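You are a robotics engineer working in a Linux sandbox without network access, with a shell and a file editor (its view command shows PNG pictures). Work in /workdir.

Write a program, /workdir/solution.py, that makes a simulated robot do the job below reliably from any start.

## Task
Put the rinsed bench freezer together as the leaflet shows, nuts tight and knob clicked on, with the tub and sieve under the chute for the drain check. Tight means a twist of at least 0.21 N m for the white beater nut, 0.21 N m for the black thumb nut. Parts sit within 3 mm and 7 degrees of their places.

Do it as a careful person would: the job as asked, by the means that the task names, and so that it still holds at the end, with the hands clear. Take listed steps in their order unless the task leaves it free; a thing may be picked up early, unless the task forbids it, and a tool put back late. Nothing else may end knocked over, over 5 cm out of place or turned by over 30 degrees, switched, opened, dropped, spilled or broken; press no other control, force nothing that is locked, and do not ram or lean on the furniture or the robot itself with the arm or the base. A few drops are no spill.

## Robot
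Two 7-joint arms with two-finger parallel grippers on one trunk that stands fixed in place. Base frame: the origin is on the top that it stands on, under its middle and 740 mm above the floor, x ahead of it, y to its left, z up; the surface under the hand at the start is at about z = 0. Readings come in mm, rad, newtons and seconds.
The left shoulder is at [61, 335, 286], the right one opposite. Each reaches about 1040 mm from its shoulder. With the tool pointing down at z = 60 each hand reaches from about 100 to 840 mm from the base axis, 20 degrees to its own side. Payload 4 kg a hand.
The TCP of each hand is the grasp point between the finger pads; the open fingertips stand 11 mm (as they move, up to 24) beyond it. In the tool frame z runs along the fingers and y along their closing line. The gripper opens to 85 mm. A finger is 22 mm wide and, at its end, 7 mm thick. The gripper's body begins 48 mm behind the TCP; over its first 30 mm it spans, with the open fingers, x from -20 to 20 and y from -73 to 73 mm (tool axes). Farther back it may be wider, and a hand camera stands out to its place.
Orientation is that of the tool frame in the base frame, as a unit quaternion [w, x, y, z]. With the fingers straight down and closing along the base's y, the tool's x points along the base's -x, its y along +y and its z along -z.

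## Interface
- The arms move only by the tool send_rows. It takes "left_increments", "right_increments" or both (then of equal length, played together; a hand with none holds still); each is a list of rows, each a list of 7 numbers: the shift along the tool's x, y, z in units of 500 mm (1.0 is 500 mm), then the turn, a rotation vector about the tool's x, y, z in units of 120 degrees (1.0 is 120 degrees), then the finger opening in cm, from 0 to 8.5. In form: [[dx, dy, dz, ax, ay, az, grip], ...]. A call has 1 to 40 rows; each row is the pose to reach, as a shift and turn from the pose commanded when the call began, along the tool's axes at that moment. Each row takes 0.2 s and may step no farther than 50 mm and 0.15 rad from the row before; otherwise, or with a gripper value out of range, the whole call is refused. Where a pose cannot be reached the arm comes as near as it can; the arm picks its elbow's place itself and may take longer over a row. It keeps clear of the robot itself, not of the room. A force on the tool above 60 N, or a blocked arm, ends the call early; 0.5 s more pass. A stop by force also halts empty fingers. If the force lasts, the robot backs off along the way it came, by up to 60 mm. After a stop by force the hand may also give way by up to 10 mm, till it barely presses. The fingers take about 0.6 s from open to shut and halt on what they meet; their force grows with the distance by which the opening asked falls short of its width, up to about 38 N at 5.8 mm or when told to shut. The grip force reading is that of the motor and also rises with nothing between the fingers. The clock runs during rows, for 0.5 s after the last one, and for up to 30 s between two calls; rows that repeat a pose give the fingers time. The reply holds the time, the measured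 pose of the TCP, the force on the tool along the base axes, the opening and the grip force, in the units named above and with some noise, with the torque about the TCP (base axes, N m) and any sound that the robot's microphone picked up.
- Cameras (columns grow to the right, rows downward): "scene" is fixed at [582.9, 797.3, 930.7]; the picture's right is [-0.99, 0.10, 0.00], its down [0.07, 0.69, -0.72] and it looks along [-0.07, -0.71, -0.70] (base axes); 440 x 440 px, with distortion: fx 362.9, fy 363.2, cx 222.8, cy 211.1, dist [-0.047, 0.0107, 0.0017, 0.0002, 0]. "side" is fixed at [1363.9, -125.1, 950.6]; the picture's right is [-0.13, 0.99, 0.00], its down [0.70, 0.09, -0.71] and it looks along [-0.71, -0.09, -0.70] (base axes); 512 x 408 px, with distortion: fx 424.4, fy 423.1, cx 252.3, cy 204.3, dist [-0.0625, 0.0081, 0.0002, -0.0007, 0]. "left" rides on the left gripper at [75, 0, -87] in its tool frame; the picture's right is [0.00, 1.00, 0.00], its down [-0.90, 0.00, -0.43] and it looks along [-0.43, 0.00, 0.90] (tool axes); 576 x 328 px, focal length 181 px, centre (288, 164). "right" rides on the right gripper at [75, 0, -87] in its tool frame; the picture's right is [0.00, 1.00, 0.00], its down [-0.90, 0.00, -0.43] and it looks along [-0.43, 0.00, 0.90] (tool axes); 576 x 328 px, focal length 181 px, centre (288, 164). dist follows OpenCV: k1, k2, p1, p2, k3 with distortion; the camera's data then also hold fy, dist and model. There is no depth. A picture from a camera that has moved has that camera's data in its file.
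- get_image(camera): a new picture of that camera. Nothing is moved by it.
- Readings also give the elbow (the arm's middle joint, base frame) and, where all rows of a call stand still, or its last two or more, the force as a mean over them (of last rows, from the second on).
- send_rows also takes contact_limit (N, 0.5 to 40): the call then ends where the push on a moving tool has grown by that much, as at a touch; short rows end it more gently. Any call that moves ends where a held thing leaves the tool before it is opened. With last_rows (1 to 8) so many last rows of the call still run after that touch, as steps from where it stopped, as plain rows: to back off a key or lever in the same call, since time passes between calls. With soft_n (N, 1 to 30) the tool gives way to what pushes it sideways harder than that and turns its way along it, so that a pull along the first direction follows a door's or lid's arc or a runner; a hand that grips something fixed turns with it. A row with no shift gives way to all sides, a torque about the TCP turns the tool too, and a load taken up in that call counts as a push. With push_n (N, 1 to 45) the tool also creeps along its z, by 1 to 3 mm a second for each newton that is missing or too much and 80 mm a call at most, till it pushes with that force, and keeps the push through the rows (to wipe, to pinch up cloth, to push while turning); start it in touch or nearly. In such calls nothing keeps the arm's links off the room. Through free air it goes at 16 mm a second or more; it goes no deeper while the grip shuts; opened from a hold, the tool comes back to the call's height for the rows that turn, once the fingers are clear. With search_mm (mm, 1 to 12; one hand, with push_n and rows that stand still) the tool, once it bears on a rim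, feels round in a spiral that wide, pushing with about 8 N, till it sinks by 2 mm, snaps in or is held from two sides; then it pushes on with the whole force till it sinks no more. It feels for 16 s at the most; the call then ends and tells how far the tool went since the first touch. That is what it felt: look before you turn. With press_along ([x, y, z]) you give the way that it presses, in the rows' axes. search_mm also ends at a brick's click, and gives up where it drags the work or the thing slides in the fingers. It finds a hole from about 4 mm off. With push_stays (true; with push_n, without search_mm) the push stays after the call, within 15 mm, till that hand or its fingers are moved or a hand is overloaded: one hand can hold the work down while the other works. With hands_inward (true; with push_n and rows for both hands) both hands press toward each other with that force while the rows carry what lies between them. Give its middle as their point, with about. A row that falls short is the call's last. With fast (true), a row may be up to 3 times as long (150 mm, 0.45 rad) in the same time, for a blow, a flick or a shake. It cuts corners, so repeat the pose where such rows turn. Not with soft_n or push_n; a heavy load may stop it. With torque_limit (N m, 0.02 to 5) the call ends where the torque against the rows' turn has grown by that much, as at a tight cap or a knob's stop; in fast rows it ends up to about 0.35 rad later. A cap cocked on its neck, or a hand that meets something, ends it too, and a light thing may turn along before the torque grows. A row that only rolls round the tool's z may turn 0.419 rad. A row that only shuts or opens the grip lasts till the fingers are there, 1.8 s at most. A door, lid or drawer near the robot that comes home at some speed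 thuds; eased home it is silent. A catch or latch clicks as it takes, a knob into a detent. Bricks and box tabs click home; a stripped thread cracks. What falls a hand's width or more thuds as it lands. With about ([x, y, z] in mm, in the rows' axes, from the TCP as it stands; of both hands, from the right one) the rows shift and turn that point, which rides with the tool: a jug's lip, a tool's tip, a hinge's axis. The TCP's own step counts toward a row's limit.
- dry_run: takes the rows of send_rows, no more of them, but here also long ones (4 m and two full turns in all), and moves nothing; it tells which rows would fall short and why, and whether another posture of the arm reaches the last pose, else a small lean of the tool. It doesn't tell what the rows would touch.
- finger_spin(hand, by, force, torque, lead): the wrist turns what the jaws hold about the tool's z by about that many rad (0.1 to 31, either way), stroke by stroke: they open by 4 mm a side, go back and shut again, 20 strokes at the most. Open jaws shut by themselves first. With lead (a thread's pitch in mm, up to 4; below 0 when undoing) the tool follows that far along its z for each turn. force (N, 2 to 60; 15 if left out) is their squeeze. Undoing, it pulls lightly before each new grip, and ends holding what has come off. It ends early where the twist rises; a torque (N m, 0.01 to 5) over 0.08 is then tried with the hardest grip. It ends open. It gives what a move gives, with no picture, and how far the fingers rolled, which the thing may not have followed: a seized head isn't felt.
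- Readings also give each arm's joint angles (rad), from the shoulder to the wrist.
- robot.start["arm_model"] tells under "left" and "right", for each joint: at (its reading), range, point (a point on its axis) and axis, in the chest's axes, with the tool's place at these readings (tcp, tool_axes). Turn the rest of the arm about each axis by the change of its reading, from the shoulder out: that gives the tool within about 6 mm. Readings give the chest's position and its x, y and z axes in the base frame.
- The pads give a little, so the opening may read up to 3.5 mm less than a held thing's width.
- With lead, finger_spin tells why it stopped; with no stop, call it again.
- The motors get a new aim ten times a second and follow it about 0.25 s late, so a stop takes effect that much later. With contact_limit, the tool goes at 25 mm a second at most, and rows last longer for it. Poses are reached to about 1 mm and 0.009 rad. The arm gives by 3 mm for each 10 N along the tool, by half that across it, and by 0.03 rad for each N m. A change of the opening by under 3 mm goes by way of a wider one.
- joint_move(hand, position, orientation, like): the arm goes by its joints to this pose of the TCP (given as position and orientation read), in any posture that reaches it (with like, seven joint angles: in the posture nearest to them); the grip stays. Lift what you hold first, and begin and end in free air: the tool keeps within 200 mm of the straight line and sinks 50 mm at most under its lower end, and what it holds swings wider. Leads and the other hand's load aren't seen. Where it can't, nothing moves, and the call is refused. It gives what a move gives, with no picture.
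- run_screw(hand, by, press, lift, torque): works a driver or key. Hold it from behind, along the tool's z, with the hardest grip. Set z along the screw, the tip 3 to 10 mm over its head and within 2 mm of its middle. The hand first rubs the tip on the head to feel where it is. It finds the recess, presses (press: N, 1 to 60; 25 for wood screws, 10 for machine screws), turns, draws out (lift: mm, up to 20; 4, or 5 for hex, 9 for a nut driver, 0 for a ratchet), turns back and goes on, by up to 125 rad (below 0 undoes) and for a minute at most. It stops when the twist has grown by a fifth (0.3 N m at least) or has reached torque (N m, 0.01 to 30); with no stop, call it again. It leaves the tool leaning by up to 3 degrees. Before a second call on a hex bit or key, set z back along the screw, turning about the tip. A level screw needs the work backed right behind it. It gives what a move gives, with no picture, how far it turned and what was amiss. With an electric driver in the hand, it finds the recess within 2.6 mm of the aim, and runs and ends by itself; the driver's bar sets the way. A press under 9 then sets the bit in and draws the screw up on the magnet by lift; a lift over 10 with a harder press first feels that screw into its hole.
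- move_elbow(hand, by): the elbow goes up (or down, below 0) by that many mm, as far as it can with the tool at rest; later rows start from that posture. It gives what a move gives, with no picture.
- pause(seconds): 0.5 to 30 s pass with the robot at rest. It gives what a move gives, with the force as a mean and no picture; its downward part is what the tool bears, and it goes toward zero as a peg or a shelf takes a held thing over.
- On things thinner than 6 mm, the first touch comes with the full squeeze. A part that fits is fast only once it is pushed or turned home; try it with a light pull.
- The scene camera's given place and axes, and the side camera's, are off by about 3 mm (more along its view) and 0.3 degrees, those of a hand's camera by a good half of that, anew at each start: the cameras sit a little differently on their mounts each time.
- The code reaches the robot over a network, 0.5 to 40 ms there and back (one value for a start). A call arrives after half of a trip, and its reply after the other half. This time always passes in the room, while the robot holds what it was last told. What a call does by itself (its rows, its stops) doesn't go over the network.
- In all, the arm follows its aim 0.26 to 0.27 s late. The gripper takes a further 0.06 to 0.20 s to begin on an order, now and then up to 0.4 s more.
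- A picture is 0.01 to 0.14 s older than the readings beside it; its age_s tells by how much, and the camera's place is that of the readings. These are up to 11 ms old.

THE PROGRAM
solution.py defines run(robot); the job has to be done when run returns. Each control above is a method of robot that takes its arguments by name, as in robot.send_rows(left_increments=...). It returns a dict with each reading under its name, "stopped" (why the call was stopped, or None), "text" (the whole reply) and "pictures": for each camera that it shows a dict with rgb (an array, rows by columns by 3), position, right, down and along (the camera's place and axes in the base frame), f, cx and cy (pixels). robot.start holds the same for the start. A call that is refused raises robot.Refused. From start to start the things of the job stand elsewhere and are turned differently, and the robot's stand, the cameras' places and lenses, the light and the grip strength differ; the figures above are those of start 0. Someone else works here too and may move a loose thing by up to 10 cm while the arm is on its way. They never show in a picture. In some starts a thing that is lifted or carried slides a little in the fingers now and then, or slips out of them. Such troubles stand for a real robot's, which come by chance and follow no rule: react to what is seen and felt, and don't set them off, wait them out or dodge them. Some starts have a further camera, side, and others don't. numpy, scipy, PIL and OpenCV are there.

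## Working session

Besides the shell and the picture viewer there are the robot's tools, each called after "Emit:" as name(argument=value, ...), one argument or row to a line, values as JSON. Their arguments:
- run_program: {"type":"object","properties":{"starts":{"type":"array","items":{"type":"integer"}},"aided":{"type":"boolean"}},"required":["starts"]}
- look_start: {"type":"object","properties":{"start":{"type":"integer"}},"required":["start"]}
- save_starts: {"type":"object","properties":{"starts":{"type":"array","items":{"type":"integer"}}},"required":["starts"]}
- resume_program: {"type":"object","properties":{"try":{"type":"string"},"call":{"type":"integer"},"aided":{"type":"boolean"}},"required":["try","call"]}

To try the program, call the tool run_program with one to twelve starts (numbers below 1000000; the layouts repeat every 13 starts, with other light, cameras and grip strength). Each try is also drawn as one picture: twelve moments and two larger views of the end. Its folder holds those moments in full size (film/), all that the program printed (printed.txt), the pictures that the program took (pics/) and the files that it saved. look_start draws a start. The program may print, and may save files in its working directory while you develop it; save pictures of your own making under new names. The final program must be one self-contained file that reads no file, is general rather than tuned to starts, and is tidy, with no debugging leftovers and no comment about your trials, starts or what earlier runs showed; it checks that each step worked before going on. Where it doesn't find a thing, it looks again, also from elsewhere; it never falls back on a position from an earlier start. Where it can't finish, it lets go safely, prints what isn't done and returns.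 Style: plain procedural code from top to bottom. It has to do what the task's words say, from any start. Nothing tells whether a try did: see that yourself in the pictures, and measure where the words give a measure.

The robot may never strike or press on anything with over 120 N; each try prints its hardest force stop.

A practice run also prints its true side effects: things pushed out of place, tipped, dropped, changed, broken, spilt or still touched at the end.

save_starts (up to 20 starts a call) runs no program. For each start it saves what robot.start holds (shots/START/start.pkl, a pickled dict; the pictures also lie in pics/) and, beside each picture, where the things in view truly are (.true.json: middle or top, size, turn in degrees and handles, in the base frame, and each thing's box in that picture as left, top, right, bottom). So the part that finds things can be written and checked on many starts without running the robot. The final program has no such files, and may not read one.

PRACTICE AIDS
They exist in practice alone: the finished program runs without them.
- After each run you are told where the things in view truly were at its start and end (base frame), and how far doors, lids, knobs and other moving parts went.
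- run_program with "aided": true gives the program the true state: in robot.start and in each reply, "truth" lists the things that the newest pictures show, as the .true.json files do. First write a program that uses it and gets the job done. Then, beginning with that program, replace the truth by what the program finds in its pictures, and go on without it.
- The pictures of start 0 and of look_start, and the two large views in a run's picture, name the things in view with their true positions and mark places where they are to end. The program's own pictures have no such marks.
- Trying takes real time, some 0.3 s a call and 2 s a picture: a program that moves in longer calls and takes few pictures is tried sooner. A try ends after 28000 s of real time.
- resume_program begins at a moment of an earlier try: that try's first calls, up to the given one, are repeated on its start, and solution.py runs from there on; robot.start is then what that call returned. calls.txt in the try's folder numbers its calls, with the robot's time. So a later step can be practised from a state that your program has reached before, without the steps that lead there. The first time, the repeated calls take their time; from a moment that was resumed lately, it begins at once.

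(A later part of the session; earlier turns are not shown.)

```bash
cd /workdir && cat src/10_shapes.py src/20_motion.py
```

```text
"""Puts the bench freezer together in the leaflet's order.

Lengths are in mm and angles in degrees. A pose is a 4 x 4 matrix in the base frame. Every thing has
its own frame, with the origin under its middle and z up; the freezer's lies under the barrel's
axis, with x toward the outlet.
"""
from itertools import islice

import cv2
import numpy as np
from scipy.sparse import csr_matrix
from scipy.sparse.csgraph import dijkstra
from scipy.spatial.transform import Rotation

# ---------------------------------------------------------------- poses

inv = np.linalg.inv
norm = np.linalg.norm


def at(x=0.0, y=0.0, z=0.0, yaw=0.0):
    return moved([x, y, z, 0, 0, yaw])


def moved(step):
    """The pose that shifts by step[:3] and turns by the rotation vector step[3:]."""
    pose = np.eye(4)
    pose[:3, :3] = Rotation.from_rotvec(step[3:], degrees=True).as_matrix()
    pose[:3, 3] = step[:3]
    return pose


def step_of(pose):
    return np.r_[pose[:3, 3], Rotation.from_matrix(pose[:3, :3]).as_rotvec(degrees=True)]


def gap(first, second):
    """Distance and angle between two poses."""
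    step = step_of(inv(first) @ second)
    return norm(step[:3]), norm(step[3:])


def apply(pose, points):
    return np.asarray(points, float) @ pose[:3, :3].T + pose[:3, 3]


def yaw_of(pose):
    return np.degrees(np.arctan2(pose[1, 0], pose[0, 0]))


def tilt_of(pose):
    return np.degrees(np.arccos(np.clip(pose[2, 2], -1, 1)))


def wrap(angle):
    return (angle + 180) % 360 - 180


def raised(pose, height):
    return at(z=height) @ pose


def backed(pose, distance):
    """A tool pose drawn back along the fingers."""
    return pose @ at(z=-distance)


DOWN = np.diag([1.0, -1, -1, 1])  # fingers down, the hand's camera toward +x

# ---------------------------------------------------------------- shapes
# A shape is a list of upright prisms, solid or hollow. Each says which of its edges show in a
# picture: none, those of its top, or all.

NONE, TOP, ALL = 0, 1, 2
SOLID = 1000.0


def box(x0, x1, y0, y1, z0, z1, edges=ALL, wall=SOLID):
    return [(x0 + x1) / 2, (y0 + y1) / 2, abs(x1 - x0) / 2, abs(y1 - y0) / 2, 0, wall, z0, z1, edges]


def disc(radius, z0, z1, edges=ALL, bore=0, x=0, y=0):
    return [x, y, 0, 0, radius, radius - bore if bore else SOLID, z0, z1, edges]


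def pair(prism, axis):
    """A prism and its mirror image along x or y."""
    other = list(prism)
    other['xy'.index(axis)] *= -1
    return [prism, other]


SHAPES = {name: np.array(prisms, float) for name, prisms in {
    'freezer': [
        box(-148.4, 94.4, -110.1, 110.1, 0, 167.8, TOP, wall=15),
        box(-138.8, -93.2, -94.7, 94.7, 167.8, 168.7, TOP),  # label
        box(-145, -63, -105, 105, 0, 167.8, NONE), box(63, 90, -105, 105, 0, 167.8, NONE),
        *pair(box(-65, 65, 63, 105, 0, 167.8, NONE), 'y'), disc(90, 0, 167.8, NONE, bore=63),
        disc(67.5, 167.8, 176.3, TOP, bore=62.7),  # neck
        disc(63, 0, 95, NONE), disc(6, 95, 162, NONE),  # floor and shaft
        *pair(disc(4, 167.8, 200, NONE, x=19.7, y=91), 'y'),  # studs
        box(94, 121, -27, 27, 85, 149.5, NONE),  # gate guide
        *pair(box(94, 138, 25, 39.5, 74, 82, NONE), 'y'),
        *pair(disc(2.5, 82, 100.5, NONE, x=131.2, y=32), 'y'),  # chute pins
        box(94, 251.7, -75, 75, 0, 5.5, NONE)],
    'seal': [disc(12.6, 0, 12, bore=8.3)],
    'gasket': [disc(77, 0, 10, bore=68.8)],
    'beater': [
        box(-11.1, 11.1, -13.4, 13.4, 0, 52, TOP, wall=6.6),
        *pair(box(33.9, 50.1, -7.4, 7.4, 10, 40, TOP, wall=3.3), 'x'),
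        *pair(box(11, 34, -2, 2, 10, 36, NONE), 'x'), *pair(box(-2, 2, 13, 53.7, 10, 24, TOP), 'y')],
    'scraper': [
        box(-12.3, 4.3, -6, 6, 46, 66.5), box(-12, -2, -3.7, 3.7, 0, 46),
        box(-2, 12.3, -1.5, 1.5, 0, 46, NONE)],
    'rack': [
        box(-144, 35, -25, 25, 0, 8, TOP), box(-25, 25, -7, 7, 8, 29, NONE),
        box(-80.4, -46.4, -9.5, 9.5, 8, 29, NONE), box(-134.4, -100.4, -9.5, 9.5, 8, 29, NONE)],
    'gate': [box(-20.5, 20.5, -3, 3, 0, 76), box(-20.5, 20.5, -6, 6, 76, 88), disc(5, 88, 100, TOP)],
    'white nut': [disc(13.7, 0, 18, bore=3.2)],
    'black nut': [disc(13.6, 0, 18, bore=4)],
    'knob': [disc(12.8, 0, 23)],
    'lid': [
        disc(78.1, 0, 6), *pair(disc(14, 0, 6, bore=4.55, x=91.1, y=-20.5), 'x'),
        *pair(box(70, 86, -31, -9, 0, 6, NONE), 'x'), disc(21, 6, 22.5, bore=16.8, y=34.6)],
    'hopper': [disc(29.2, 28, 58, TOP, bore=25.2), disc(24, 18, 28, NONE), disc(18, 0, 18, NONE)],
    'guard': [disc(25, 0, 5, TOP, bore=18.6), disc(5.5, 0, 22, TOP)],
    'cover': [disc(29.4, 3, 8), disc(8, 8, 26, NONE), disc(24, 0, 3, NONE)],
    'pan': [
        box(-52.2, 52.2, -62.1, 62.1, 0, 20, wall=3), disc(41.9, 3, 9.4, TOP, bore=38.9),
        box(-50, 50, -60, 60, 0, 3, NONE)],
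    'tub': [
        disc(46.1, 48, 53.1, TOP, bore=41.7), disc(43.5, 38, 48, NONE, bore=40),
        disc(41.5, 22, 38, NONE, bore=38), disc(39, 0, 22, NONE)],
    'sieve': [
        disc(48.5, 28, 31.4, TOP, bore=39.7), disc(40, 18, 28, NONE, bore=39), disc(33, 0, 18, NONE),
        box(48, 117.6, -6.7, 6.7, 28, 35)],
    'chute': [
        *pair(disc(7.15, 11, 26, bore=3.15, x=32, y=16.3), 'x'),
        *pair(box(19.9, 23, -11.7, 25.2, 8, 27.7, TOP), 'x'),
        *pair(box(19.9, 23, -24, -11.7, 0, 22, NONE), 'x'), box(-20, 20, -24, 25, 0, 10, NONE)],
    'leaflet': [box(-16 * k - 16, -16 * k, -212, 212, 0, 30 * k + 30, NONE) for k in range(9)],
    'stand': [disc(58, 0, 110, NONE), box(-130, 35, -35, 35, 0, 130, NONE)],
    'mast': [disc(42, 0, 900, NONE)],
    'arm foot': [disc(64, 0, 900, NONE)],
}.items()}
PARTS = ['gasket', 'seal', 'beater', 'scraper 1', 'scraper 2', 'white nut', 'lid', 'black nut 1', 'black nut 2',
         'hopper', 'guard', 'cover', 'gate', 'knob', 'pan', 'tub', 'sieve', 'chute']  # in the leaflet's order
# kind: the turn after which a thing that is not round looks the same
PERIODS = {'freezer': 360, 'leaflet': 360, 'rack': 360, 'scraper': 360, 'lid': 360, 'sieve': 360,
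           'chute': 360, 'beater': 180, 'gate': 180, 'pan': 180}
# kind: the turns about its x by which it lies toppled
TOPPLED = {'scraper': (87, -87), 'gate': (87.7,), 'seal': (90,), 'white nut': (90,), 'black nut': (90,),
           'knob': (90,), 'hopper': (90,)}


def kind_of(name):
    return name.rstrip(' 12')


def shape_of(name):
    return SHAPES[kind_of(name)]


def tip_of(opening):
    """How far the fingertips stand beyond the TCP."""
    return np.sqrt(57.5 ** 2 - (opening / 2 - 5.5) ** 2) - 33


def hand_shape(opening):
    """The gripper and wrist in the tool frame; the fingers come first."""
    tip, inner = tip_of(opening), opening / 2
    knuckle = 64 + opening / 8
    middle = (inner + 32 + knuckle) / 2
    return np.array([
        *pair(box(-11, 11, inner, inner + 7.5, tip - 38, tip), 'y'),
        *pair(box(-11, 11, inner + 7, inner + 12.5, tip - 41, tip - 4), 'y'),
        *pair(box(-14, 14, inner, inner + 32, tip - 56, tip - 42), 'y'),
        *pair(box(-18, 18, inner / 2, middle, tip - 76, tip - 56), 'y'),
        box(-20, 20, -knuckle, knuckle, -95, tip - 76), box(-19, 19, -26, 26, -95, -48),
        box(-56, -30, -19, 19, -122, -84), box(40, 101, -17, 17, -122, -82),
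        box(30, 82, -48, 48, -168, -133), disc(40, -200, -100), disc(47, -340, -270)])


def side_distance(shape, points):
    """Distance, seen from above, of each point to each prism; below 0 inside."""
    q = np.abs(points[..., None, :2] - shape[:, :2]) - shape[:, 2:4]
    x, y = q[..., 0], q[..., 1]
    side = np.hypot(np.maximum(x, 0), np.maximum(y, 0)) + np.minimum(np.maximum(x, y), 0) - shape[:, 4]
    return np.maximum(side, -side - shape[:, 5])


def distance(shape, points):
    """Distance of each point to a shape; below 0 inside."""
    side = side_distance(shape, points)
    up = np.maximum(shape[:, 6] - points[..., None, 2], points[..., None, 2] - shape[:, 7])
    return (np.hypot(np.maximum(side, 0), np.maximum(up, 0)) + np.minimum(np.maximum(side, up), 0)).min(-1)


def segment(start, end, spacing, margin):
    """Rows of point and direction along a straight edge."""
    start, end = np.array(start, float), np.array(end, float)
    length = norm(end - start)
    margin = min(margin, length / 2)
    along = np.linspace(margin, length - margin, int((length - 2 * margin) / spacing) + 2)[:, None]
    way = (end - start) / length
    return np.c_[start + along * way, np.tile(way, (len(along), 1))]


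def outline(prism, inset, z, spacing, margin=0.0):
    """Rows of point and direction round a prism at the height z."""
    x, y, half_x, half_y, radius = prism[:5]
    if radius:
        radius = radius - inset
        turn = np.linspace(0, 2 * np.pi, max(10, int(6.3 * radius / spacing)), endpoint=False)
        cos, sin = np.cos(turn), np.sin(turn)
        return np.c_[x + radius * cos, y + radius * sin, z + 0 * turn, -sin, cos, 0 * turn]
    corners = [(x + i * (half_x - inset), y + j * (half_y - inset), z)
               for i, j in ((-1, -1), (1, -1), (1, 1), (-1, 1))]
    return np.vstack([segment(corners[k - 1], corners[k], spacing, margin) for k in range(4)])


def hull_points(shape, spacing):
    return np.vstack([outline(prism, 0, z, spacing)[:, :3] for prism in shape for z in prism[6:8]])


def radius_of(shape):
    return (norm(np.abs(shape[:, :2]) + shape[:, 2:4], axis=1) + shape[:, 4]).max()


def bounds(shape, pose):
    """The lowest and the highest corner of the box round a shape in this pose."""
    points = apply(pose, hull_points(shape, 3))
    return points.min(0), points.max(0)


def crown(name, pose):
    """The point over a thing's middle at the height of its top."""
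    low, high = bounds(shape_of(name), pose)
    return np.r_[(low + high)[:2] / 2, high[2]]


def toppled(pose):
    return tilt_of(pose) > 45


def put_at(name, pose, spot, turn=0):
    """The pose, shifted and turned so that the thing rests on the table with its middle over the spot."""
    low, high = bounds(shape_of(name), pose)
    return at(*spot, turn) @ at(*-(low + high)[:2] / 2, -low[2]) @ pose


def rests_of(name):
    """The poses in which a thing lies toppled over the origin."""
    return [put_at(name, moved([0, 0, 0, turn, 0, 0]), (0, 0, 0)) for turn in TOPPLED.get(kind_of(name), ())]


# ---------------------------------------------------------------- the arms

HANDS = ('right', 'left')
OPEN = 85.0
CAMERA = (75, 0, -87)  # its place in the tool frame
WRIST = 310.0  # from the TCP back to the wrist's bend
NEAR, FAR = 262.0, 724.0  # what the arm spans well from shoulder to wrist
MAST = np.array([-95.0, 0.0])  # where the trunk rises
STRAY = 100.0  # how far someone else may have moved a loose thing

job = {}  # the robot, its newest readings and the state of the work
aims = {}  # hand: the commanded pose
openings = {}  # hand: the commanded opening
places = {}  # thing: its pose, for all that are not in a hand
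held = {}  # hand: the thing in it and that thing's pose in the tool frame
fitted = {}  # part: the plan by which it came into its seat
barred = []  # hands and poses at which an arm has fallen short


class Trouble(Exception):
    """A step went wrong and has to be begun anew."""


class Stuck(Exception):
    """The job cannot be finished."""


def call(control, **arguments):
    reply = getattr(job['robot'], control)(**arguments)
    job.update(reply)
    job['heard'] = job.get('heard', '') + reply['text'].partition('heard:')[2]
    return reply


def tool(hand):
    w, x, y, z = job[hand + '_orientation']
    pose = at(*job[hand + '_position'])
    pose[:3, :3] = Rotation.from_quat([x, y, z, w]).as_matrix()
    return pose


def width(hand):
    return job[hand + '_width']


def loose():
    return [name for name in PARTS if name not in fitted]


def other_than(hand):
    return HANDS[hand == 'right']


def shoulder(hand):
    points = job['arm_model'][hand]['point']
    return np.r_[points[0][:2], points[1][2]] + job['chest position']


def obstacles():
    """All that the hands have to keep clear of."""
    feet = {f'arm foot {k + 1}': at(*shoulder(hand)[:2]) for k, hand in enumerate(HANDS)}
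    return places | feet | {'mast': at(*MAST)}


def fall_short(hand, pose):
    barred.append((hand, pose))
    raise Trouble(f'the {hand} hand does not get to {pose[:3, 3].round()}')


def heading(hand, point):
    way = np.asarray(point)[..., :2] - shoulder(hand)[:2]
    return np.degrees(np.arctan2(way[..., 1], way[..., 0]))


def wrist_of(pose):
    return apply(pose, [0, 0, -WRIST])


def roll_of(hand, pose):
    """How far the camera's side of the hand is turned from the arm's heading."""
    return wrap(np.degrees(np.arctan2(pose[0, 1], -pose[1, 1])) - heading(hand, wrist_of(pose)))


def attitude_of(hand, pose):
    """The tool's yaw, counted on from the arm's heading, and its lean as a rotation vector."""
    yaw = heading(hand, wrist_of(pose)) + roll_of(hand, pose)
    return np.r_[yaw, step_of(inv(at(yaw=yaw) @ DOWN) @ pose)[3:]]


def posed(point, attitude):
    return at(*point, attitude[0]) @ DOWN @ moved(np.r_[0, 0, 0, attitude[1:]])


def strain(hand, wrist):
    """By how many mm the wrist lies outside of what the arm spans well; below 0 inside."""
    way = wrist - shoulder(hand)
    return np.max([norm(way, axis=-1) - FAR, NEAR - norm(way, axis=-1), 200 - norm(way[..., :2], axis=-1)], 0)


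def crowding(hand, pose):
    """By how many mm the hand comes too near to the other arm's foot or the trunk, and the way from there."""
    points = apply(pose, [[0, 0, -50], [70, 0, -125], [0, 0, -WRIST]])[:, :2]
    ways = np.vstack([points - shoulder(other_than(hand))[:2], points - MAST])
    depths = np.repeat([143, 120], 3) - norm(ways, axis=1)
    return depths.max(), ways[depths.argmax()] / norm(ways[depths.argmax()])


def within_reach(hand, pose):
    """The pose, leaned about the TCP as far as the arm needs to get there."""
    way = wrist_of(pose) - shoulder(hand)
    axis = np.array([way[1], -way[0], 0]) / norm(way[:2]) * (1 if norm(way[:2]) > 350 else -1)
    pose = pose.copy()
    for _ in range(45):
        if strain(hand, wrist_of(pose)) <= 0:
            break
        pose[:3, :3] = moved(np.r_[0, 0, 0, axis])[:3, :3] @ pose[:3, :3]
    return pose


def plain_posture(hand, pose):
    """Joint angles for a pose, with the elbow straight over the line to the wrist."""
    way = wrist_of(pose) - shoulder(hand)
    upper, lower, span = 421.0, 314.0, np.clip(norm(way), 250, 733)
    elbow = np.pi - np.arccos((upper ** 2 + lower ** 2 - span ** 2) / (2 * upper * lower))
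    lift = np.arctan2(norm(way[:2]), way[2]) - np.arcsin(lower * np.sin(elbow) / span)
    head = np.arctan2(way[1], way[0])
    wrist = Rotation.from_euler('ZY', [head, lift + elbow]).as_matrix().T @ pose[:3, :3]
    sign = 1 if hand == 'right' else -1
    return np.degrees([sign * head, lift, 0, elbow, -sign * np.arctan2(wrist[1, 2], wrist[0, 2]),
                       np.arccos(np.clip(wrist[2, 2], -1, 1)), sign * np.arctan2(wrist[2, 1], wrist[2, 0])])


def rows_along(start, poses, step):
    """Poses one row apart that lead from start through the given ones."""
    rows = []
    for pose in poses:
        change = step_of(inv(start) @ pose)
        count = int(max(norm(change[:3]) / step, norm(change[3:]) / 8.4)) + 1
        rows += [start @ moved(change * k / count) for k in range(1, count + 1)]
        start = pose
    return rows


def increments(hand, rows):
    units = np.array([500, 500, 500, 120, 120, 120])
    return {hand + '_increments': [
        [*map(float, step_of(inv(aims[hand]) @ row) / units), float(openings[hand]) / 10] for row in rows]}


def move(hand, *poses, step=48.0, **options):
    """Goes through the poses in straight lines. Returns why it ended early, or None."""
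    rows = rows_along(aims[hand], poses, step)
    for first in range(0, len(rows), 40):
        batch = rows[first:first + 40]
        reply = call('send_rows', **increments(hand, batch), **options)
        ended = reply['stopped'] or ('out of reach' if 'out of reach' in reply['text'] else None)
        off, turned = gap(tool(hand), batch[-1])
        aims[hand] = tool(hand) if ended or off > 2.5 or turned > 1 else batch[-1]
        if ended:
            return ended
    return None


def set_fingers(hand, opening):
    openings[hand] = float(np.clip(opening, 0, OPEN))
    call('send_rows', **increments(hand, [aims[hand]]))


def straighten(hand, pose):
    """Brings the arm to a pose in free air by its joints, in the plain posture."""
    x, y, z, w = map(float, Rotation.from_matrix(pose[:3, :3]).as_quat())
    try:
        call('joint_move', hand=hand, position=[*map(float, pose[:3, 3])], orientation=[w, x, y, z],
             like=[*map(float, np.radians(plain_posture(hand, pose)))])
    except job['robot'].Refused as refusal:
        print(f'The {hand} arm keeps its posture: {refusal}')
    aims[hand] = tool(hand)


def body_points(hand):
    """Points on the hand and on what it holds, in the tool frame."""
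    points = hull_points(hand_shape(width(hand) if hand in held else openings[hand]), 16)
    if hand in held:
        name, grip = held[hand]
        points = np.vstack([points, apply(grip, hull_points(shape_of(name), 12))])
    return points


def clearance(points, things):
    """The least distance of the points to the things, as far as it is under 15 mm."""
    least = 15.0
    for name, pose in things.items():
        shape, local = shape_of(name), apply(inv(pose), points)
        local = local[(norm(local[:, :2], axis=1) < radius_of(shape) + 15) & (local[:, 2] < shape[:, 7].max() + 15)]
        if len(local):
            least = min(least, distance(shape, local).min())
    return least


def lift_needed(points, margin):
    """How far points must rise to pass with this margin over the table and all on it, even if it was moved."""
    lift = margin - points[:, 2].min()
    for name, pose in places.items():
        shape, around = shape_of(name), margin + STRAY * (name in loose() and pose[2, 3] < 50)
        if toppled(pose):
            shape, pose = np.array([box(*np.ravel(bounds(shape, pose), 'F'))]), at()
        local = apply(inv(pose), points)
        local = local[norm(local[:, :2], axis=1) < radius_of(shape) + around]
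        over = side_distance(shape, local) < around
        if over.any():
            lift = max(lift, (shape[:, 7] - local[:, 2:])[over].max() + margin)
    return lift


def ramped(heights, slope, lead):
    """A profile of heights that reaches each of the given ones some steps early and leaves it as late."""
    apart = np.abs(np.subtract.outer(range(len(heights)), range(len(heights))))
    return (heights - slope * np.maximum(apart - lead, 0)).max(1)


def route(hand, goal, margin=16.0):
    """Poses that swing the hand round its shoulder to the goal, or as near over it as is safe."""
    centre, points = shoulder(hand)[:2], body_points(hand)
    first, last = (np.r_[norm(pose[:2, 3] - centre), heading(hand, pose[:3, 3]), pose[2, 3], attitude_of(hand, pose)]
                   for pose in (aims[hand], goal))
    change = np.abs(last - first)
    length = norm([change[0], np.radians(change[1]) * max(first[0], last[0]), change[2]])
    poses, heights = [], []
    for radius, head, z, *attitude in np.linspace(first, last, 2 * int(max(length / 40, norm(change[3:]) / 7.5)) + 3):
        pose = posed(apply(at(*centre, z, head), [radius, 0, 0]), attitude)
        depth, way = crowding(hand, within_reach(hand, pose))
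        poses.append(at(*way * max(0, depth)) @ pose)
        heights.append(z + max(0, lift_needed(apply(within_reach(hand, poses[-1]), points), margin)))
    heights = np.r_[ramped(heights, 12, 2)[::2], heights[-1]]
    poses = [within_reach(hand, raised(pose, z - pose[2, 3])) for pose, z in zip(poses[::2] + poses[-1:], heights)]
    return [pose for pose, before in zip(poses, [aims[hand]] + poses) if max(gap(pose, before)) > 0.5]


def park(hand):
    """Takes the hand out of the other one's way."""
    side = -1 if hand == 'right' else 1
    x, y = shoulder(hand)[:2] + [330, side * 260]
    travel(hand, at(x, y, 340, side * 38) @ DOWN)


def make_room(hand, goal):
    """Parks the other hand if it is in this one's way."""
    other = other_than(hand)
    side = -1 if other == 'right' else 1
    if side * (tool(other)[1, 3] - goal[1, 3]) < 330 and side * tool(other)[1, 3] < 500:
        park(other)


def travel(hand, goal):
    """Takes the hand through free air to the goal, or as near over it as is safe."""
    make_room(hand, goal)
    for _ in range(3):
        ended = move(hand, *route(hand, goal))
        if ended not in (None, 'out of reach'):
            raise Trouble(f'the {hand} hand was stopped on its way: {ended}')
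        if not ended and abs(job[hand + '_joint angles'][2]) < 0.9:
            return
        ahead = at(60 * (aims[hand][0, 3] < 250))
        lift = max(lift_needed(apply(shift @ aims[hand], body_points(hand)), 60) for shift in (at(), ahead))
        for shift in (at(z=max(lift, 0)), ahead):
            move(hand, within_reach(hand, shift @ aims[hand]), contact_limit=10 if shift is ahead else 40)
        straighten(hand, within_reach(hand, aims[hand]))
    if move(hand, *route(hand, goal)):
        fall_short(hand, goal)


# ---------------------------------------------------------------- the way for a held part
# A part is carried low and over the bare table where it can be, so that it does not fall far.

CELL = 8.0  # of the grid on which the way is sought
BORDER = 40  # cells round that grid over which the hand may still reach


def relief(corner, cells):
    """The height of what stands on each cell of a level grid."""
    heights = np.zeros(cells, np.float32)
    for name, pose in obstacles().items():
        for prism in shape_of(name):
            points = apply(pose, hull_points([prism], 8))
            hull = cv2.convexHull(((points[:, :2] - corner) / CELL).round().astype(np.int32)[:, ::-1])
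            heights = np.maximum(heights, cv2.fillConvexPoly(0 * heights, hull, points[:, 2].max()))
    return heights


def brush(radius):
    half = int(radius / CELL)
    return np.uint8(np.hypot(*np.mgrid[-half:half + 1, -half:half + 1]) * CELL <= radius)


def cheapest_path(heights, risks, start, goal):
    """The cells, each as turn, row and column, that lead from start to goal with the least risk."""
    here = np.arange(risks.size).reshape(risks.shape)
    risks[:, [0, -1]] = risks[:, :, [0, -1]] = 1e7
    steps = [(1, 0, 0)] + [(0, i, j) for i in (-1, 0, 1) for j in (-1, 0, 1) if i or j]
    there = np.array([np.roll(here, np.negative(step), (0, 1, 2)) for step in steps])
    lengths = norm(np.multiply(steps, [30, CELL, CELL]), axis=1)[:, None, None, None]
    costs = (lengths + 0.4 * np.abs(heights.flat[there] - heights)) * (risks.flat[there] + risks)
    graph = csr_matrix((costs.ravel(), (np.tile(here.ravel(), len(steps)), there.ravel())), (here.size,) * 2)
    before = dijkstra(graph, indices=here[start], return_predecessors=True)[1]
    path = [here[goal]]
    while path[-1] != here[start]:
        path.append(before[path[-1]])
    return np.unravel_index(path[::-1], here.shape)


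def doorway(hand, pose, spots):
    """Of spots where the held part has room, the nearest from which it gets to this tool pose in a straight line."""
    points, things = apply(pose, body_points(hand)), obstacles()
    shifts = spots - (pose @ held[hand][1])[:3, 3]
    shifts[..., 2] = shifts[..., 2].clip(0)
    room = min(4, clearance(points, things)) - 0.5
    for cell in zip(*np.unravel_index(norm(shifts * [1, 1, 2], axis=2).argsort(None)[:300], spots.shape[:2])):
        if all(clearance(points + share * shifts[cell], things) > room for share in np.linspace(0.1, 1, 8)):
            return cell
    return np.unravel_index(norm(shifts[..., :2], axis=2).argmin(), spots.shape[:2])


def low_route(hand, goal):
    """Tool poses that bring the held part from near where it is to near the goal."""
    name, grip = held[hand]
    ends = np.array([(pose @ grip)[:3, 3] for pose in (aims[hand], goal)])
    corner = ends.min(0)[:2] - 18 * CELL
    rows, columns = cells = (np.ptp(ends[:, :2], axis=0) / CELL).astype(int) + 38
    grid = corner + CELL * np.dstack(np.mgrid[:rows, :columns])
    ground = relief(corner - BORDER * CELL, cells + 2 * BORDER)
    grown, under = cv2.dilate(ground, brush(20)), brush(radius_of(shape_of(name)) + 12)
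    hazard = (20 + 80 * (cv2.dilate(ground, under) > 0) - cv2.erode(ground, under))[BORDER:-BORDER, BORDER:-BORDER]
    load = hull_points(shape_of(name), 16)
    points = np.vstack([body_points(hand)] + [apply(grip, load * [share, share, 1]) for share in (0.3, 0.6)])
    first, last = attitude_of(hand, aims[hand]), attitude_of(hand, goal)
    turns, spots, risks = [], [], []
    for attitude in np.linspace(first, last, int(norm(last - first) / 15) + 2):
        turn = posed(-apply(posed((0, 0, 0), attitude), grip[:3, 3]), attitude)
        body = apply(turn, points)
        offsets = (body[:, :2] / CELL).round().astype(int).clip(-BORDER, BORDER) + BORDER
        heights = np.max([grown[i:i + rows, j:j + columns] - z for (i, j), z in zip(offsets, body[:, 2])], 0) + 14
        turns.append(turn)
        spots.append(np.dstack([grid, heights]))
        wrists = spots[-1] + wrist_of(turn)
        excess = np.maximum(strain(hand, wrists), np.abs(attitude[0] - heading(hand, wrists)) - 160)
        risks.append(heights + hazard + 100 * excess.clip(0))
    spots = np.array(spots)
    path = cheapest_path(spots[..., 2], np.array(risks), (0, *doorway(hand, aims[hand], spots[0])),
                         (len(turns) - 1, *doorway(hand, goal, spots[-1])))
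    way = spots[path]
    way[[0, -1], 2] = np.maximum(way[[0, -1], 2], ends[:, 2])
    way = np.vstack([way[:1], np.c_[way[:, :2], ramped(way[:, 2], 30, 1)][np.r_[0:len(way):2, -1]], way[-1:]])
    return [at(*point) @ turns[k] for point, k in zip(way, np.r_[0, path[0][::2], -1, -1])]
```

```bash
cd /workdir && cat src/30_vision.py src/35_find.py
```

```text
# ---------------------------------------------------------------- pictures

mounts = {}  # hand: the step from its camera's given place to its true one
TRIALS = np.random.default_rng(0).uniform(-1, 1, (4000, 9))


def view_of(camera, picture):
    """A picture with its camera's pose and lens."""
    pose = at(*picture['position'])
    axes = np.array([picture['right'], picture['down'], picture['along']]).T
    pose[:3, :3] = Rotation.from_matrix(axes).as_matrix()
    return {'camera': camera, 'pose': pose, 'image': cv2.GaussianBlur(np.float32(picture['rgb']), (0, 0), 0.5),
            'focal': np.array([picture['f'], picture.get('fy', picture['f'])]),
            'centre': np.array([picture['cx'], picture['cy']]) - 0.5,
            'bend': picture.get('dist', [0, 0])[:2], 'free': np.ones(picture['rgb'].shape[:2], np.uint8)}


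def hand_view(hand, picture):
    """The same for a hand's camera, with its mount corrected and the fingers masked out."""
    view = view_of(hand, picture)
    view['pose'] = view['pose'] @ moved(mounts[hand])
    for prism in hand_shape(width(hand))[:10]:
        corners = project(view, apply(tool(hand), hull_points([prism], 100)))
        cv2.fillConvexPoly(view['free'], cv2.convexHull(corners.clip(-3000, 3000).round().astype(np.int32)), 0)
    view['free'] = cv2.erode(view['free'], np.ones((5, 5), np.uint8), borderValue=0)
    return view


def look(hand):
    call('pause', seconds=0.5)
    return hand_view(hand, call('get_image', camera=hand)['pictures'][hand])


def project(view, points):
    local = apply(inv(view['pose']), points)
    flat = local[..., :2] / np.maximum(local[..., 2:], 1)
    square = np.minimum((flat ** 2).sum(-1, keepdims=True), 2)
    return flat * (1 + view['bend'][0] * square + view['bend'][1] * square ** 2) * view['focal'] + view['centre']


def sample(image, pixels, mode=cv2.INTER_LINEAR):
    """The image at a table of pixel positions; 0 outside of it."""
    return cv2.remap(image, pixels.clip(-9, 9999).astype(np.float32), None, mode)


def hidden(eye, points, things):
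    """Which points the given things hide from the eye."""
    way = eye - points
    way /= norm(way, axis=1, keepdims=True)
    rays = points[:, None] + way[:, None] * (1.5 * 1.13 ** np.arange(44))[:, None]
    blocked = np.zeros(rays.shape[:2], bool)
    for name, pose in things.items():
        shape, local = shape_of(name), apply(inv(pose), rays)
        near = (norm(local[..., :2], axis=2) < radius_of(shape)) & (local[..., 2] < shape[:, 7].max())
        blocked[near] |= distance(shape, local[near]) < -0.1
    return blocked.any(1)


def edges_seen(view, name, pose):
    """Rows of point and direction, in the thing's frame, on those of its edges that a view shows."""
    shape = shape_of(name)
    eye = apply(inv(pose), view['pose'][:3, 3])
    rows = []
    for index, prism in enumerate(shape):
        x, y, half_x, half_y, radius, wall, foot, top, edges = prism
        spacing = np.clip((half_x + half_y + radius) / 12, 1.5, 8)
        found = [outline(prism, inset, top, spacing, spacing) for inset in (0, wall) if edges and inset < SOLID]
        if edges == ALL:
            found.append(outline(prism, 0, foot, spacing, spacing))
            across = np.array([y - eye[1], eye[0] - x]) * radius / max(1, np.hypot(y - eye[1], eye[0] - x))
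            posts = [across, -across] if radius else [(i * half_x, j * half_y) for i in (1, -1) for j in (1, -1)]
            if top - foot > 11:
                found += [segment((x + i, y + j, foot), (x + i, y + j, top), 3, 3) for i, j in posts]
        for part in found:
            rows.append(part[distance(np.delete(shape, index, 0), part[:, :3]) > 0.3] if len(shape) > 1 else part)
    rows = np.vstack(rows)
    points = apply(pose, rows[:, :3])
    free = sample(view['free'], project(view, points)[None], cv2.INTER_NEAREST)[0] > 0
    return rows[free & ~hidden(view['pose'][:3, 3], points, {**places, name: pose})]


def contrast_across(view, pose, edges, reach):
    """For each edge point its normal in the picture and the colour step at quarter pixels along it."""
    pixels = project(view, apply(pose, edges[:, :3]))
    along = project(view, apply(pose, edges[:, :3] + 0.1 * edges[:, 3:])) - pixels
    along /= norm(along, axis=1, keepdims=True) + 1e-9
    normals = along[:, ::-1] * [-1, 1]
    lines = pixels[:, None] + normals[:, None] * (np.arange(-4 * reach - 2, 4 * reach + 3) / 4)[:, None]
    colours = sum(sample(view['image'], lines + k * along[:, None], cv2.INTER_CUBIC) for k in (-0.8, 0, 0.8)) / 3
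    return normals, norm(colours[:, 4:] - colours[:, :-4], axis=2) / np.sqrt(colours[:, 2:-2].mean(2).clip(20) / 128)


def match_edges(name, scene, spread):
    """Fits a thing's edges to pictures.

    scene(values) gives the views and the thing's pose; spread says how far each value may be from 0.
    Returns the values and the share of the edges that were found where they should be.
    """
    spread = np.array(spread, float)
    values = np.zeros(len(spread))
    for stage in range(5):
        views, pose = scene(values)
        if stage in (0, 2):
            edges = [edges_seen(view, name, pose) for view in views]
            used = [k for k in range(len(views)) if len(edges[k]) > 5]
            if not used:
                return values, 0.0

        def pixels(trial):
            cameras, place = scene(trial)
            return np.vstack([project(cameras[k], apply(place, edges[k][:, :3])) for k in used])

        reach = (16, 5, 3, 2, 2)[stage]
        normals, contrast = map(np.vstack, zip(*(contrast_across(views[k], pose, edges[k], reach) for k in used)))
        now = pixels(values)
        slopes = np.array([((pixels(values + 0.01 * unit) - now) * normals).sum(1) / 0.01
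                           for unit in np.eye(len(values))]).T
        each = np.arange(len(slopes))
        if stage < 2:
            trials = TRIALS[:, :len(values)] * spread * (1, 0.25)[stage] * (np.arange(len(TRIALS)) > 0)[:, None]
            gain = cv2.GaussianBlur(np.sqrt(contrast.clip(0, 60)), (0, 1), (3, 1.5)[stage])
            some = each[::len(each) // 400 + 1]
            index = (4 * (trials @ slopes[some].T + reach)).round().astype(int).clip(0, 8 * reach)
            doubt = 1 - 0.02 * (((values + trials) / spread) ** 2).sum(1)
            values = values + trials[(gain[some, index].mean(1) * doubt).argmax()]
            continue
        offsets = np.arange(1, 8 * reach) / 4 - reach
        peaks = (contrast[:, 1:-1] >= contrast[:, 2:]) & (contrast[:, 1:-1] > contrast[:, :-2])
        best = (peaks * np.sqrt(contrast[:, 1:-1]) * np.exp(-2 * (offsets / reach) ** 2)).argmax(1)
        left, peak, right = (contrast[each, best + k] for k in range(3))
        shifts = offsets[best] + np.clip((left - right) / np.minimum(left - 2 * peak + right, -1e-6), -2, 2) / 8
        strength = np.clip((peak - 5) / 15, 0, 1) * peaks[each, best]
        prior, change = 1 / spread ** 2, np.zeros(len(values))
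        for scale in (1.0, 0.7, 0.5, 0.4, 0.3, 0.3):
            weights = strength / (1 + ((shifts - slopes @ change) / scale) ** 2)
            change = np.linalg.solve(slopes.T @ (slopes * weights[:, None]) + np.diag(prior),
                                     slopes.T @ (weights * shifts) - prior * values)
        values = values + change
    return values, float((strength * np.exp(-((shifts - slopes @ change) / 0.8) ** 2)).mean())


def refine(name, views, pose, spread, frame=None):
    """The pose near the given one that fits the views, and how well; spread goes by the frame's axes."""
    frame = pose if frame is None else frame

    def scene(values):
        return views, frame @ moved(values) @ inv(frame) @ pose

    values, quality = match_edges(name, scene, np.maximum(spread, 0.01))
    return scene(values)[1], quality


def calibrate(views, pose):
    """The freezer's pose and the step that corrects the camera's mount, from views of its top."""
    def scene(values):
        return ([{**view, 'pose': view['pose'] @ moved(values[3:])} for view in views],
                pose @ at(values[0], values[1], 0, values[2]))

    values, quality = match_edges('freezer', scene, [4, 4, 1.5, 3, 3, 3, 0.3, 0.3, 0.3])
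    return scene(values)[1], values[3:], quality


# ---------------------------------------------------------------- finding things
# A pattern lists patches that have a colour (weight above 0) or lack it, each at its prism's top.


def round_pattern(colour, radius, bore, z):
    """A ring or disc of one colour with the green table round it."""
    return [(colour, 1, [disc(radius - 1, 0, z, bore=bore)]), ('green', -1, [disc(radius - 1, 0, z, bore=bore)]),
            ('green', 1, [disc(radius + 11, 0, z, bore=radius + 4)])]


PATTERNS = {
    'freezer': [
        ('blue', 1.5, [box(-136, -96, -92, 92, 0, 168)]),
        ('blue', -1, [box(-88, 90, -106, 106, 0, 168), box(-160, -72, -115, 115, 0, 168, wall=16)]),
        ('green', -2, [box(-145, 90, -106, 106, 0, 168)]),
        ('green', 0.5, [box(-175, 120, -135, 135, 0, 168, wall=20)])],
    'leaflet': [
        ('white', 1, [box(-30, -4, -205, 205, 0, 15)]), ('green', -1, [box(-30, -4, -205, 205, 0, 15)]),
        ('green', 0.7, [box(6, 30, -205, 205, 0, 15)]), ('green', 0.3, pair(box(-30, 0, 222, 245, 0, 15), 'y'))],
    'gasket': [('blue', 2, [disc(76, 0, 10, bore=70)]), ('blue', -2, [disc(62, 0, 10), disc(95, 0, 10, bore=84)])],
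    'pan': [
        ('black', 1, [box(-50, 50, -60, 60, 0, 20)]), ('green', -1, [box(-50, 50, -60, 60, 0, 20, wall=8)]),
        ('green', 1, [box(-64, 64, -74, 74, 0, 20, wall=8)])],
    'rack': [
        ('white', 1, [box(-142, 33, -23, 23, 0, 8, wall=10)]), ('green', -1, [box(-142, 33, -23, 23, 0, 8)]),
        ('green', 0.7, [box(-157, 48, -38, 38, 0, 8, wall=9)]),
        ('yellow', 0.6, [box(-73, -61, -5, 5, 0, 66), box(-127, -115, -5, 5, 0, 66)])],
    'scraper': [('yellow', 2, [box(-11, 3, -5, 5, 0, 66)]), ('yellow', -2, [box(-24, 16, -18, 18, 0, 66, wall=6)])],
    'gate': [(colour, weight, [box(-19, 19, -5, 5, 0, 88)])
             for colour, weight in (('steel', 2.4), ('green', -1), ('white', -1))],
    'lid': [
        ('steel', 1, [disc(75, 0, 6)]), ('green', -1, [disc(75, 0, 6)]), ('green', 1, [disc(95, 0, 6, bore=83)]),
        ('green', -0.5, pair(disc(12, 0, 6, x=91, y=-20), 'x')), ('black', 0.3, [disc(20, 0, 22, y=34.6)])],
    'tub': round_pattern('white', 46.1, 41, 53) + [('green', -0.5, [disc(38, 0, 53)])],
    'knob': round_pattern('red', 12.8, 0, 23),
    'seal': round_pattern('orange', 12.6, 8, 12),
    'cover': round_pattern('black', 29.4, 0, 8),
    'sieve': round_pattern('steel', 48.5, 40, 31) + [
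        ('black', 0.5, [box(62, 115, -5, 5, 0, 35)]), ('green', -0.5, [box(62, 115, -5, 5, 0, 35)])],
    'hopper': round_pattern('white', 29.2, 24, 58) + [('green', -0.5, [disc(22, 0, 58)])],
    'guard': round_pattern('steel', 25, 19, 5) + [('green', -0.5, [disc(5, 0, 5)])],
    'beater': [
        ('green', -2.2, [box(-9, 9, -11, 11, 0, 52)]),
        ('green', -1.8, pair(box(36, 48, -6, 6, 0, 40), 'x')), ('green', -1.5, pair(box(-2, 2, 16, 52, 0, 24), 'y')),
        ('green', 2.5, [box(14 * i, 40 * i, 17 * j, 45 * j, 0, 24) for i in (1, -1) for j in (1, -1)])],
    'white nut': round_pattern('white', 13.7, 4, 18),
    'black nut': round_pattern('black', 13.6, 0, 18),
    'chute': [
        ('steel', 0.5, [box(-21, 21, -22, 22, 0, 15)]), ('green', -1, [box(-21, 21, -22, 22, 0, 15)]),
        ('green', -1, pair(disc(6.5, 0, 26, x=32, y=16.3), 'x')),
        ('green', 1.5, [*pair(box(28, 38, -24, 3, 0, 15), 'x'), *pair(box(-30, 30, 30, 38, 0, 15), 'y')])],
}
IN_RACK = {'scraper': (-63.4, -117.4), 'gate': (0,)}  # kind: its slots along the rack
RACK_END = at(-109, yaw=180)  # the rack, turned end for end
tints = {}  # camera: the table's colour in its pictures


def colours_of(view):
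    """For each pixel, how far it is of each colour; the green table sets the white balance."""
    if 'colours' not in view:
        image = view['image']
        red, green, blue = image.transpose(2, 0, 1)
        table = (green > 1.15 * red) & (green > 1.08 * blue) & (green > 50) & (view['free'] > 0)
        if table.mean() > 0.04 or view['camera'] not in tints:
            tints[view['camera']] = np.median(image[table], 0) if table.any() else np.array([108, 150, 122])
        red, green, blue = (image / tints[view['camera']] * [0.72, 1, 0.81]).astype(np.float32).transpose(2, 0, 1)

        def over(value, low, high):
            return np.clip((value - low) / (high - low), 0, 1)

        brightest = np.maximum(np.maximum(red, green), blue)
        warm = over((red - blue) / (red + 0.1), 0.25, 0.5)
        hue = (green - blue) / np.maximum(red - blue, 0.05)
        greenness = over((green - red) / (green + 0.1), 0.08, 0.17) * over((green - blue) / (green + 0.1), 0, 0.09)
        bluish = over((blue - red) / (blue + 0.1), 0.25, 0.45) * over(blue / (green + 0.01), 1.05, 1.25)
        grey = (1 - greenness) * (1 - warm) * (1 - bluish)
        view['colours'] = {
            'green': greenness, 'blue': bluish, 'red': warm * over(hue, 0.16, 0.08),
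            'orange': warm * over(hue, 0.08, 0.16) * over(hue, 0.6, 0.45), 'yellow': warm * over(hue, 0.45, 0.6),
            'black': grey * over(brightest, 0.8, 0.58), 'steel': grey * over(brightest, 0.45, 0.7),
            'white': grey * over(np.minimum(red, blue), 0.8, 1.1)}
    return view['colours']


def plan_view(views, colour, z, corner, cells, size):
    """How far each cell of a level grid at the height z has a colour in the views that show it."""
    rows, columns = np.mgrid[:cells, :cells]
    points = np.dstack([corner[0] + size * columns, corner[1] + size * rows, z + 0 * rows])
    total, count = np.zeros((2, cells, cells), np.float32)
    screens = {'freezer': SHAPES['freezer'][:1], 'leaflet': SHAPES['leaflet'], 'arm foot': SHAPES['arm foot']}
    bodies = [apply(pose, hull_points(screens[kind_of(name)], 300))
              for name, pose in obstacles().items() if kind_of(name) in screens and z < 160]
    for view in views:
        eye, pixels = view['pose'][:3, 3], project(view, points)
        free = sample(view['free'], pixels, cv2.INTER_NEAREST)
        for body in bodies:
            shadow = eye + (body - eye) * (eye[2] - z) / np.maximum(eye[2] - np.maximum(body[:, 2:], z), 20)
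            shadow = np.vstack([shadow, body])[:, :2]
            cv2.fillConvexPoly(free, cv2.convexHull(((shadow - corner) / size).round().astype(np.int32)), 0)
        weight = free * ((eye[2] - z) / norm(points - eye, axis=2)) ** 4
        total += weight * sample(colours_of(view)[colour], pixels)
        count += weight
    return total / (count + 0.005)


def pattern_of(name, rest):
    """A thing's pattern as it stands, or as it lies toppled in this rest."""
    pattern = PATTERNS[kind_of(name)]
    if toppled(rest):
        boxes = [box(*np.ravel(bounds([prism], rest), 'F')) for prism in shape_of(name)]
        (x0, y0, _), (x1, y1, top) = bounds(shape_of(name), rest)
        pattern = [(pattern[0][0], 1, boxes), ('green', -1, boxes),
                   ('green', 1, [box(x0 - 12, x1 + 12, y0 - 12, y1 + 12, 0, top, wall=8)])]
    return [(colour, weight, np.array(prisms, float)) for colour, weight, prisms in pattern]


def candidates(name, views, centre, span, count, rest=np.eye(4)):
    """The poses within span of the centre where a thing's pattern fits best, with their scores."""
    pattern = pattern_of(name, rest)
    radius = max(radius_of(prisms) for _, _, prisms in pattern)
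    size = np.clip(radius / 20, 2.5, 7)
    corner, cells = np.asarray(centre[:2]) - span - radius, int(2 * (span + radius) / size)
    taken = np.zeros((cells, cells), np.uint8)
    for other, pose in places.items():
        if other != name and (other != 'rack' or kind_of(name) not in IN_RACK or toppled(rest)):
            for prism in shape_of(other):
                rim = apply(pose, outline(prism, 0, prism[7], 6)[:, :3])[:, :2]
                rim = ((rim - corner) / size).round().astype(np.int32)
                if prism[7] > 5.5:
                    cv2.polylines(taken, [rim], True, 1, int(8 / size))
                if other != 'gasket':
                    cv2.fillPoly(taken, [rim], 1)
    plans = {(colour, z): np.where(taken, 0.7 * (colour == 'green'), plan_view(views, colour, z, corner, cells, size))
             for colour, z in {(colour, prisms[0, 7]) for colour, _, prisms in pattern}}
    half = int(radius / size) + 1
    rows, columns = np.mgrid[-half:half + 1, -half:half + 1] * size
    stencil = np.dstack([columns, rows, 0 * rows])
    period = 360 if toppled(rest) else PERIODS.get(kind_of(name), 1)
    best, turned = np.full((cells, cells), -9.0), np.zeros((cells, cells))
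    for yaw in np.arange(0, period, np.degrees(1.6 * size / radius)):
        score = 0
        for colour, weight, prisms in pattern:
            mask = np.clip(0.5 - side_distance(prisms, apply(at(yaw=-yaw), stencil)).min(2) / size, 0, 1)
            score = score + cv2.filter2D(np.float32(plans[colour, prisms[0, 7]]), -1, weight * mask / mask.sum(),
                                         borderType=cv2.BORDER_CONSTANT)
        turned[score > best] = yaw
        best = np.maximum(best, score)
    found = []
    for _ in range(count):
        row, column = np.unravel_index(best.argmax(), best.shape)
        found.append((at(corner[0] + size * column, corner[1] + size * row, 0, turned[row, column]) @ rest, best.max()))
        cv2.circle(best, (int(column), int(row)), int(max(16, radius / 4) / size), -9, -1)
    return found


def settle(name, views, pose, play):
    """Fits a thing that lies at most play mm from this pose, and just as level, to its nearest views."""
    views = sorted(views, key=lambda view: norm(view['pose'][:3, 3] - pose[:3, 3]))[:3]
    turn = min(12, np.degrees(play / radius_of(shape_of(name))))
    turn *= toppled(pose) or (kind_of(name) in PERIODS and kind_of(name) not in IN_RACK)
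    return refine(name, views, pose, [play, play, 0, 0, 0, turn], at(*crown(name, pose)))


def in_slot(name, pose):
    return kind_of(name) in IN_RACK and not toppled(pose) and 4 < pose[2, 3] < 20


def free_slots(name, rack):
    """The poses in which a part can stand in the rack."""
    slots = [rack @ at(x, 0, 8, yaw) for x in IN_RACK[kind_of(name)] for yaw in (0, 180)]
    return [slot for slot in slots
            if all(other in ('rack', name) or gap(slot, pose)[0] > 25 for other, pose in places.items())]


def find_racked(name, views):
    racks = [places['rack'], places['rack'] @ RACK_END] if 'rack' in places else []
    return [settle(name, views, slot, 2.5) + (candidates(name, views, slot[:3, 3], 4, 1)[0][1],)
            for rack in racks for slot in free_slots(name, rack)]


def find_loose(name, views, centre, span, rest):
    return [settle(name, views, pose, 6) + (score,) for pose, score in candidates(name, views, centre, span, 3, rest)]


def find(name, views, centre, span, fallen):
    """A thing's pose on the table within span of the centre, or None; if it may have fallen, in any rest."""
    if name == 'leaflet':
        pose, score = candidates(name, views, apply(places['freezer'], [-140, -400, 0]), 200, 1)[0]
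        return pose if score > 1.4 else None
    fits = find_racked(name, views) if kind_of(name) in IN_RACK else find_loose(name, views, centre, span, at())
    for rest in rests_of(name) if fallen else ():
        fits += find_loose(name, views, centre, span, rest)
    pose, quality, score = max(fits, key=lambda fit: 2 * fit[1] + fit[2], default=(None, 0, 0))
    return pose if quality > 0.3 and quality + score > 1.8 else None


def take_stock(names, views, centre, span, fallen=()):
    """Finds these things anew, the plainest first, so that they cannot pass for the others.

    Returns the former poses of those that did not show.
    """
    before = {name: places.pop(name) for name in names if name in places}
    for name in sorted(names, key=lambda name: (name in fallen, list(PATTERNS).index(kind_of(name)))):
        pose = find(name, views, centre, span, name in fallen)
        if pose is not None:
            # Without the scrapers, the rack's two ends look alike.
            turned = name == 'rack' and 'scraper 2' in fitted and name in before and gap(pose, before[name])[1] > 90
            places[name] = pose @ RACK_END if turned else pose
    return {name: pose for name, pose in before.items() if name not in places}
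```

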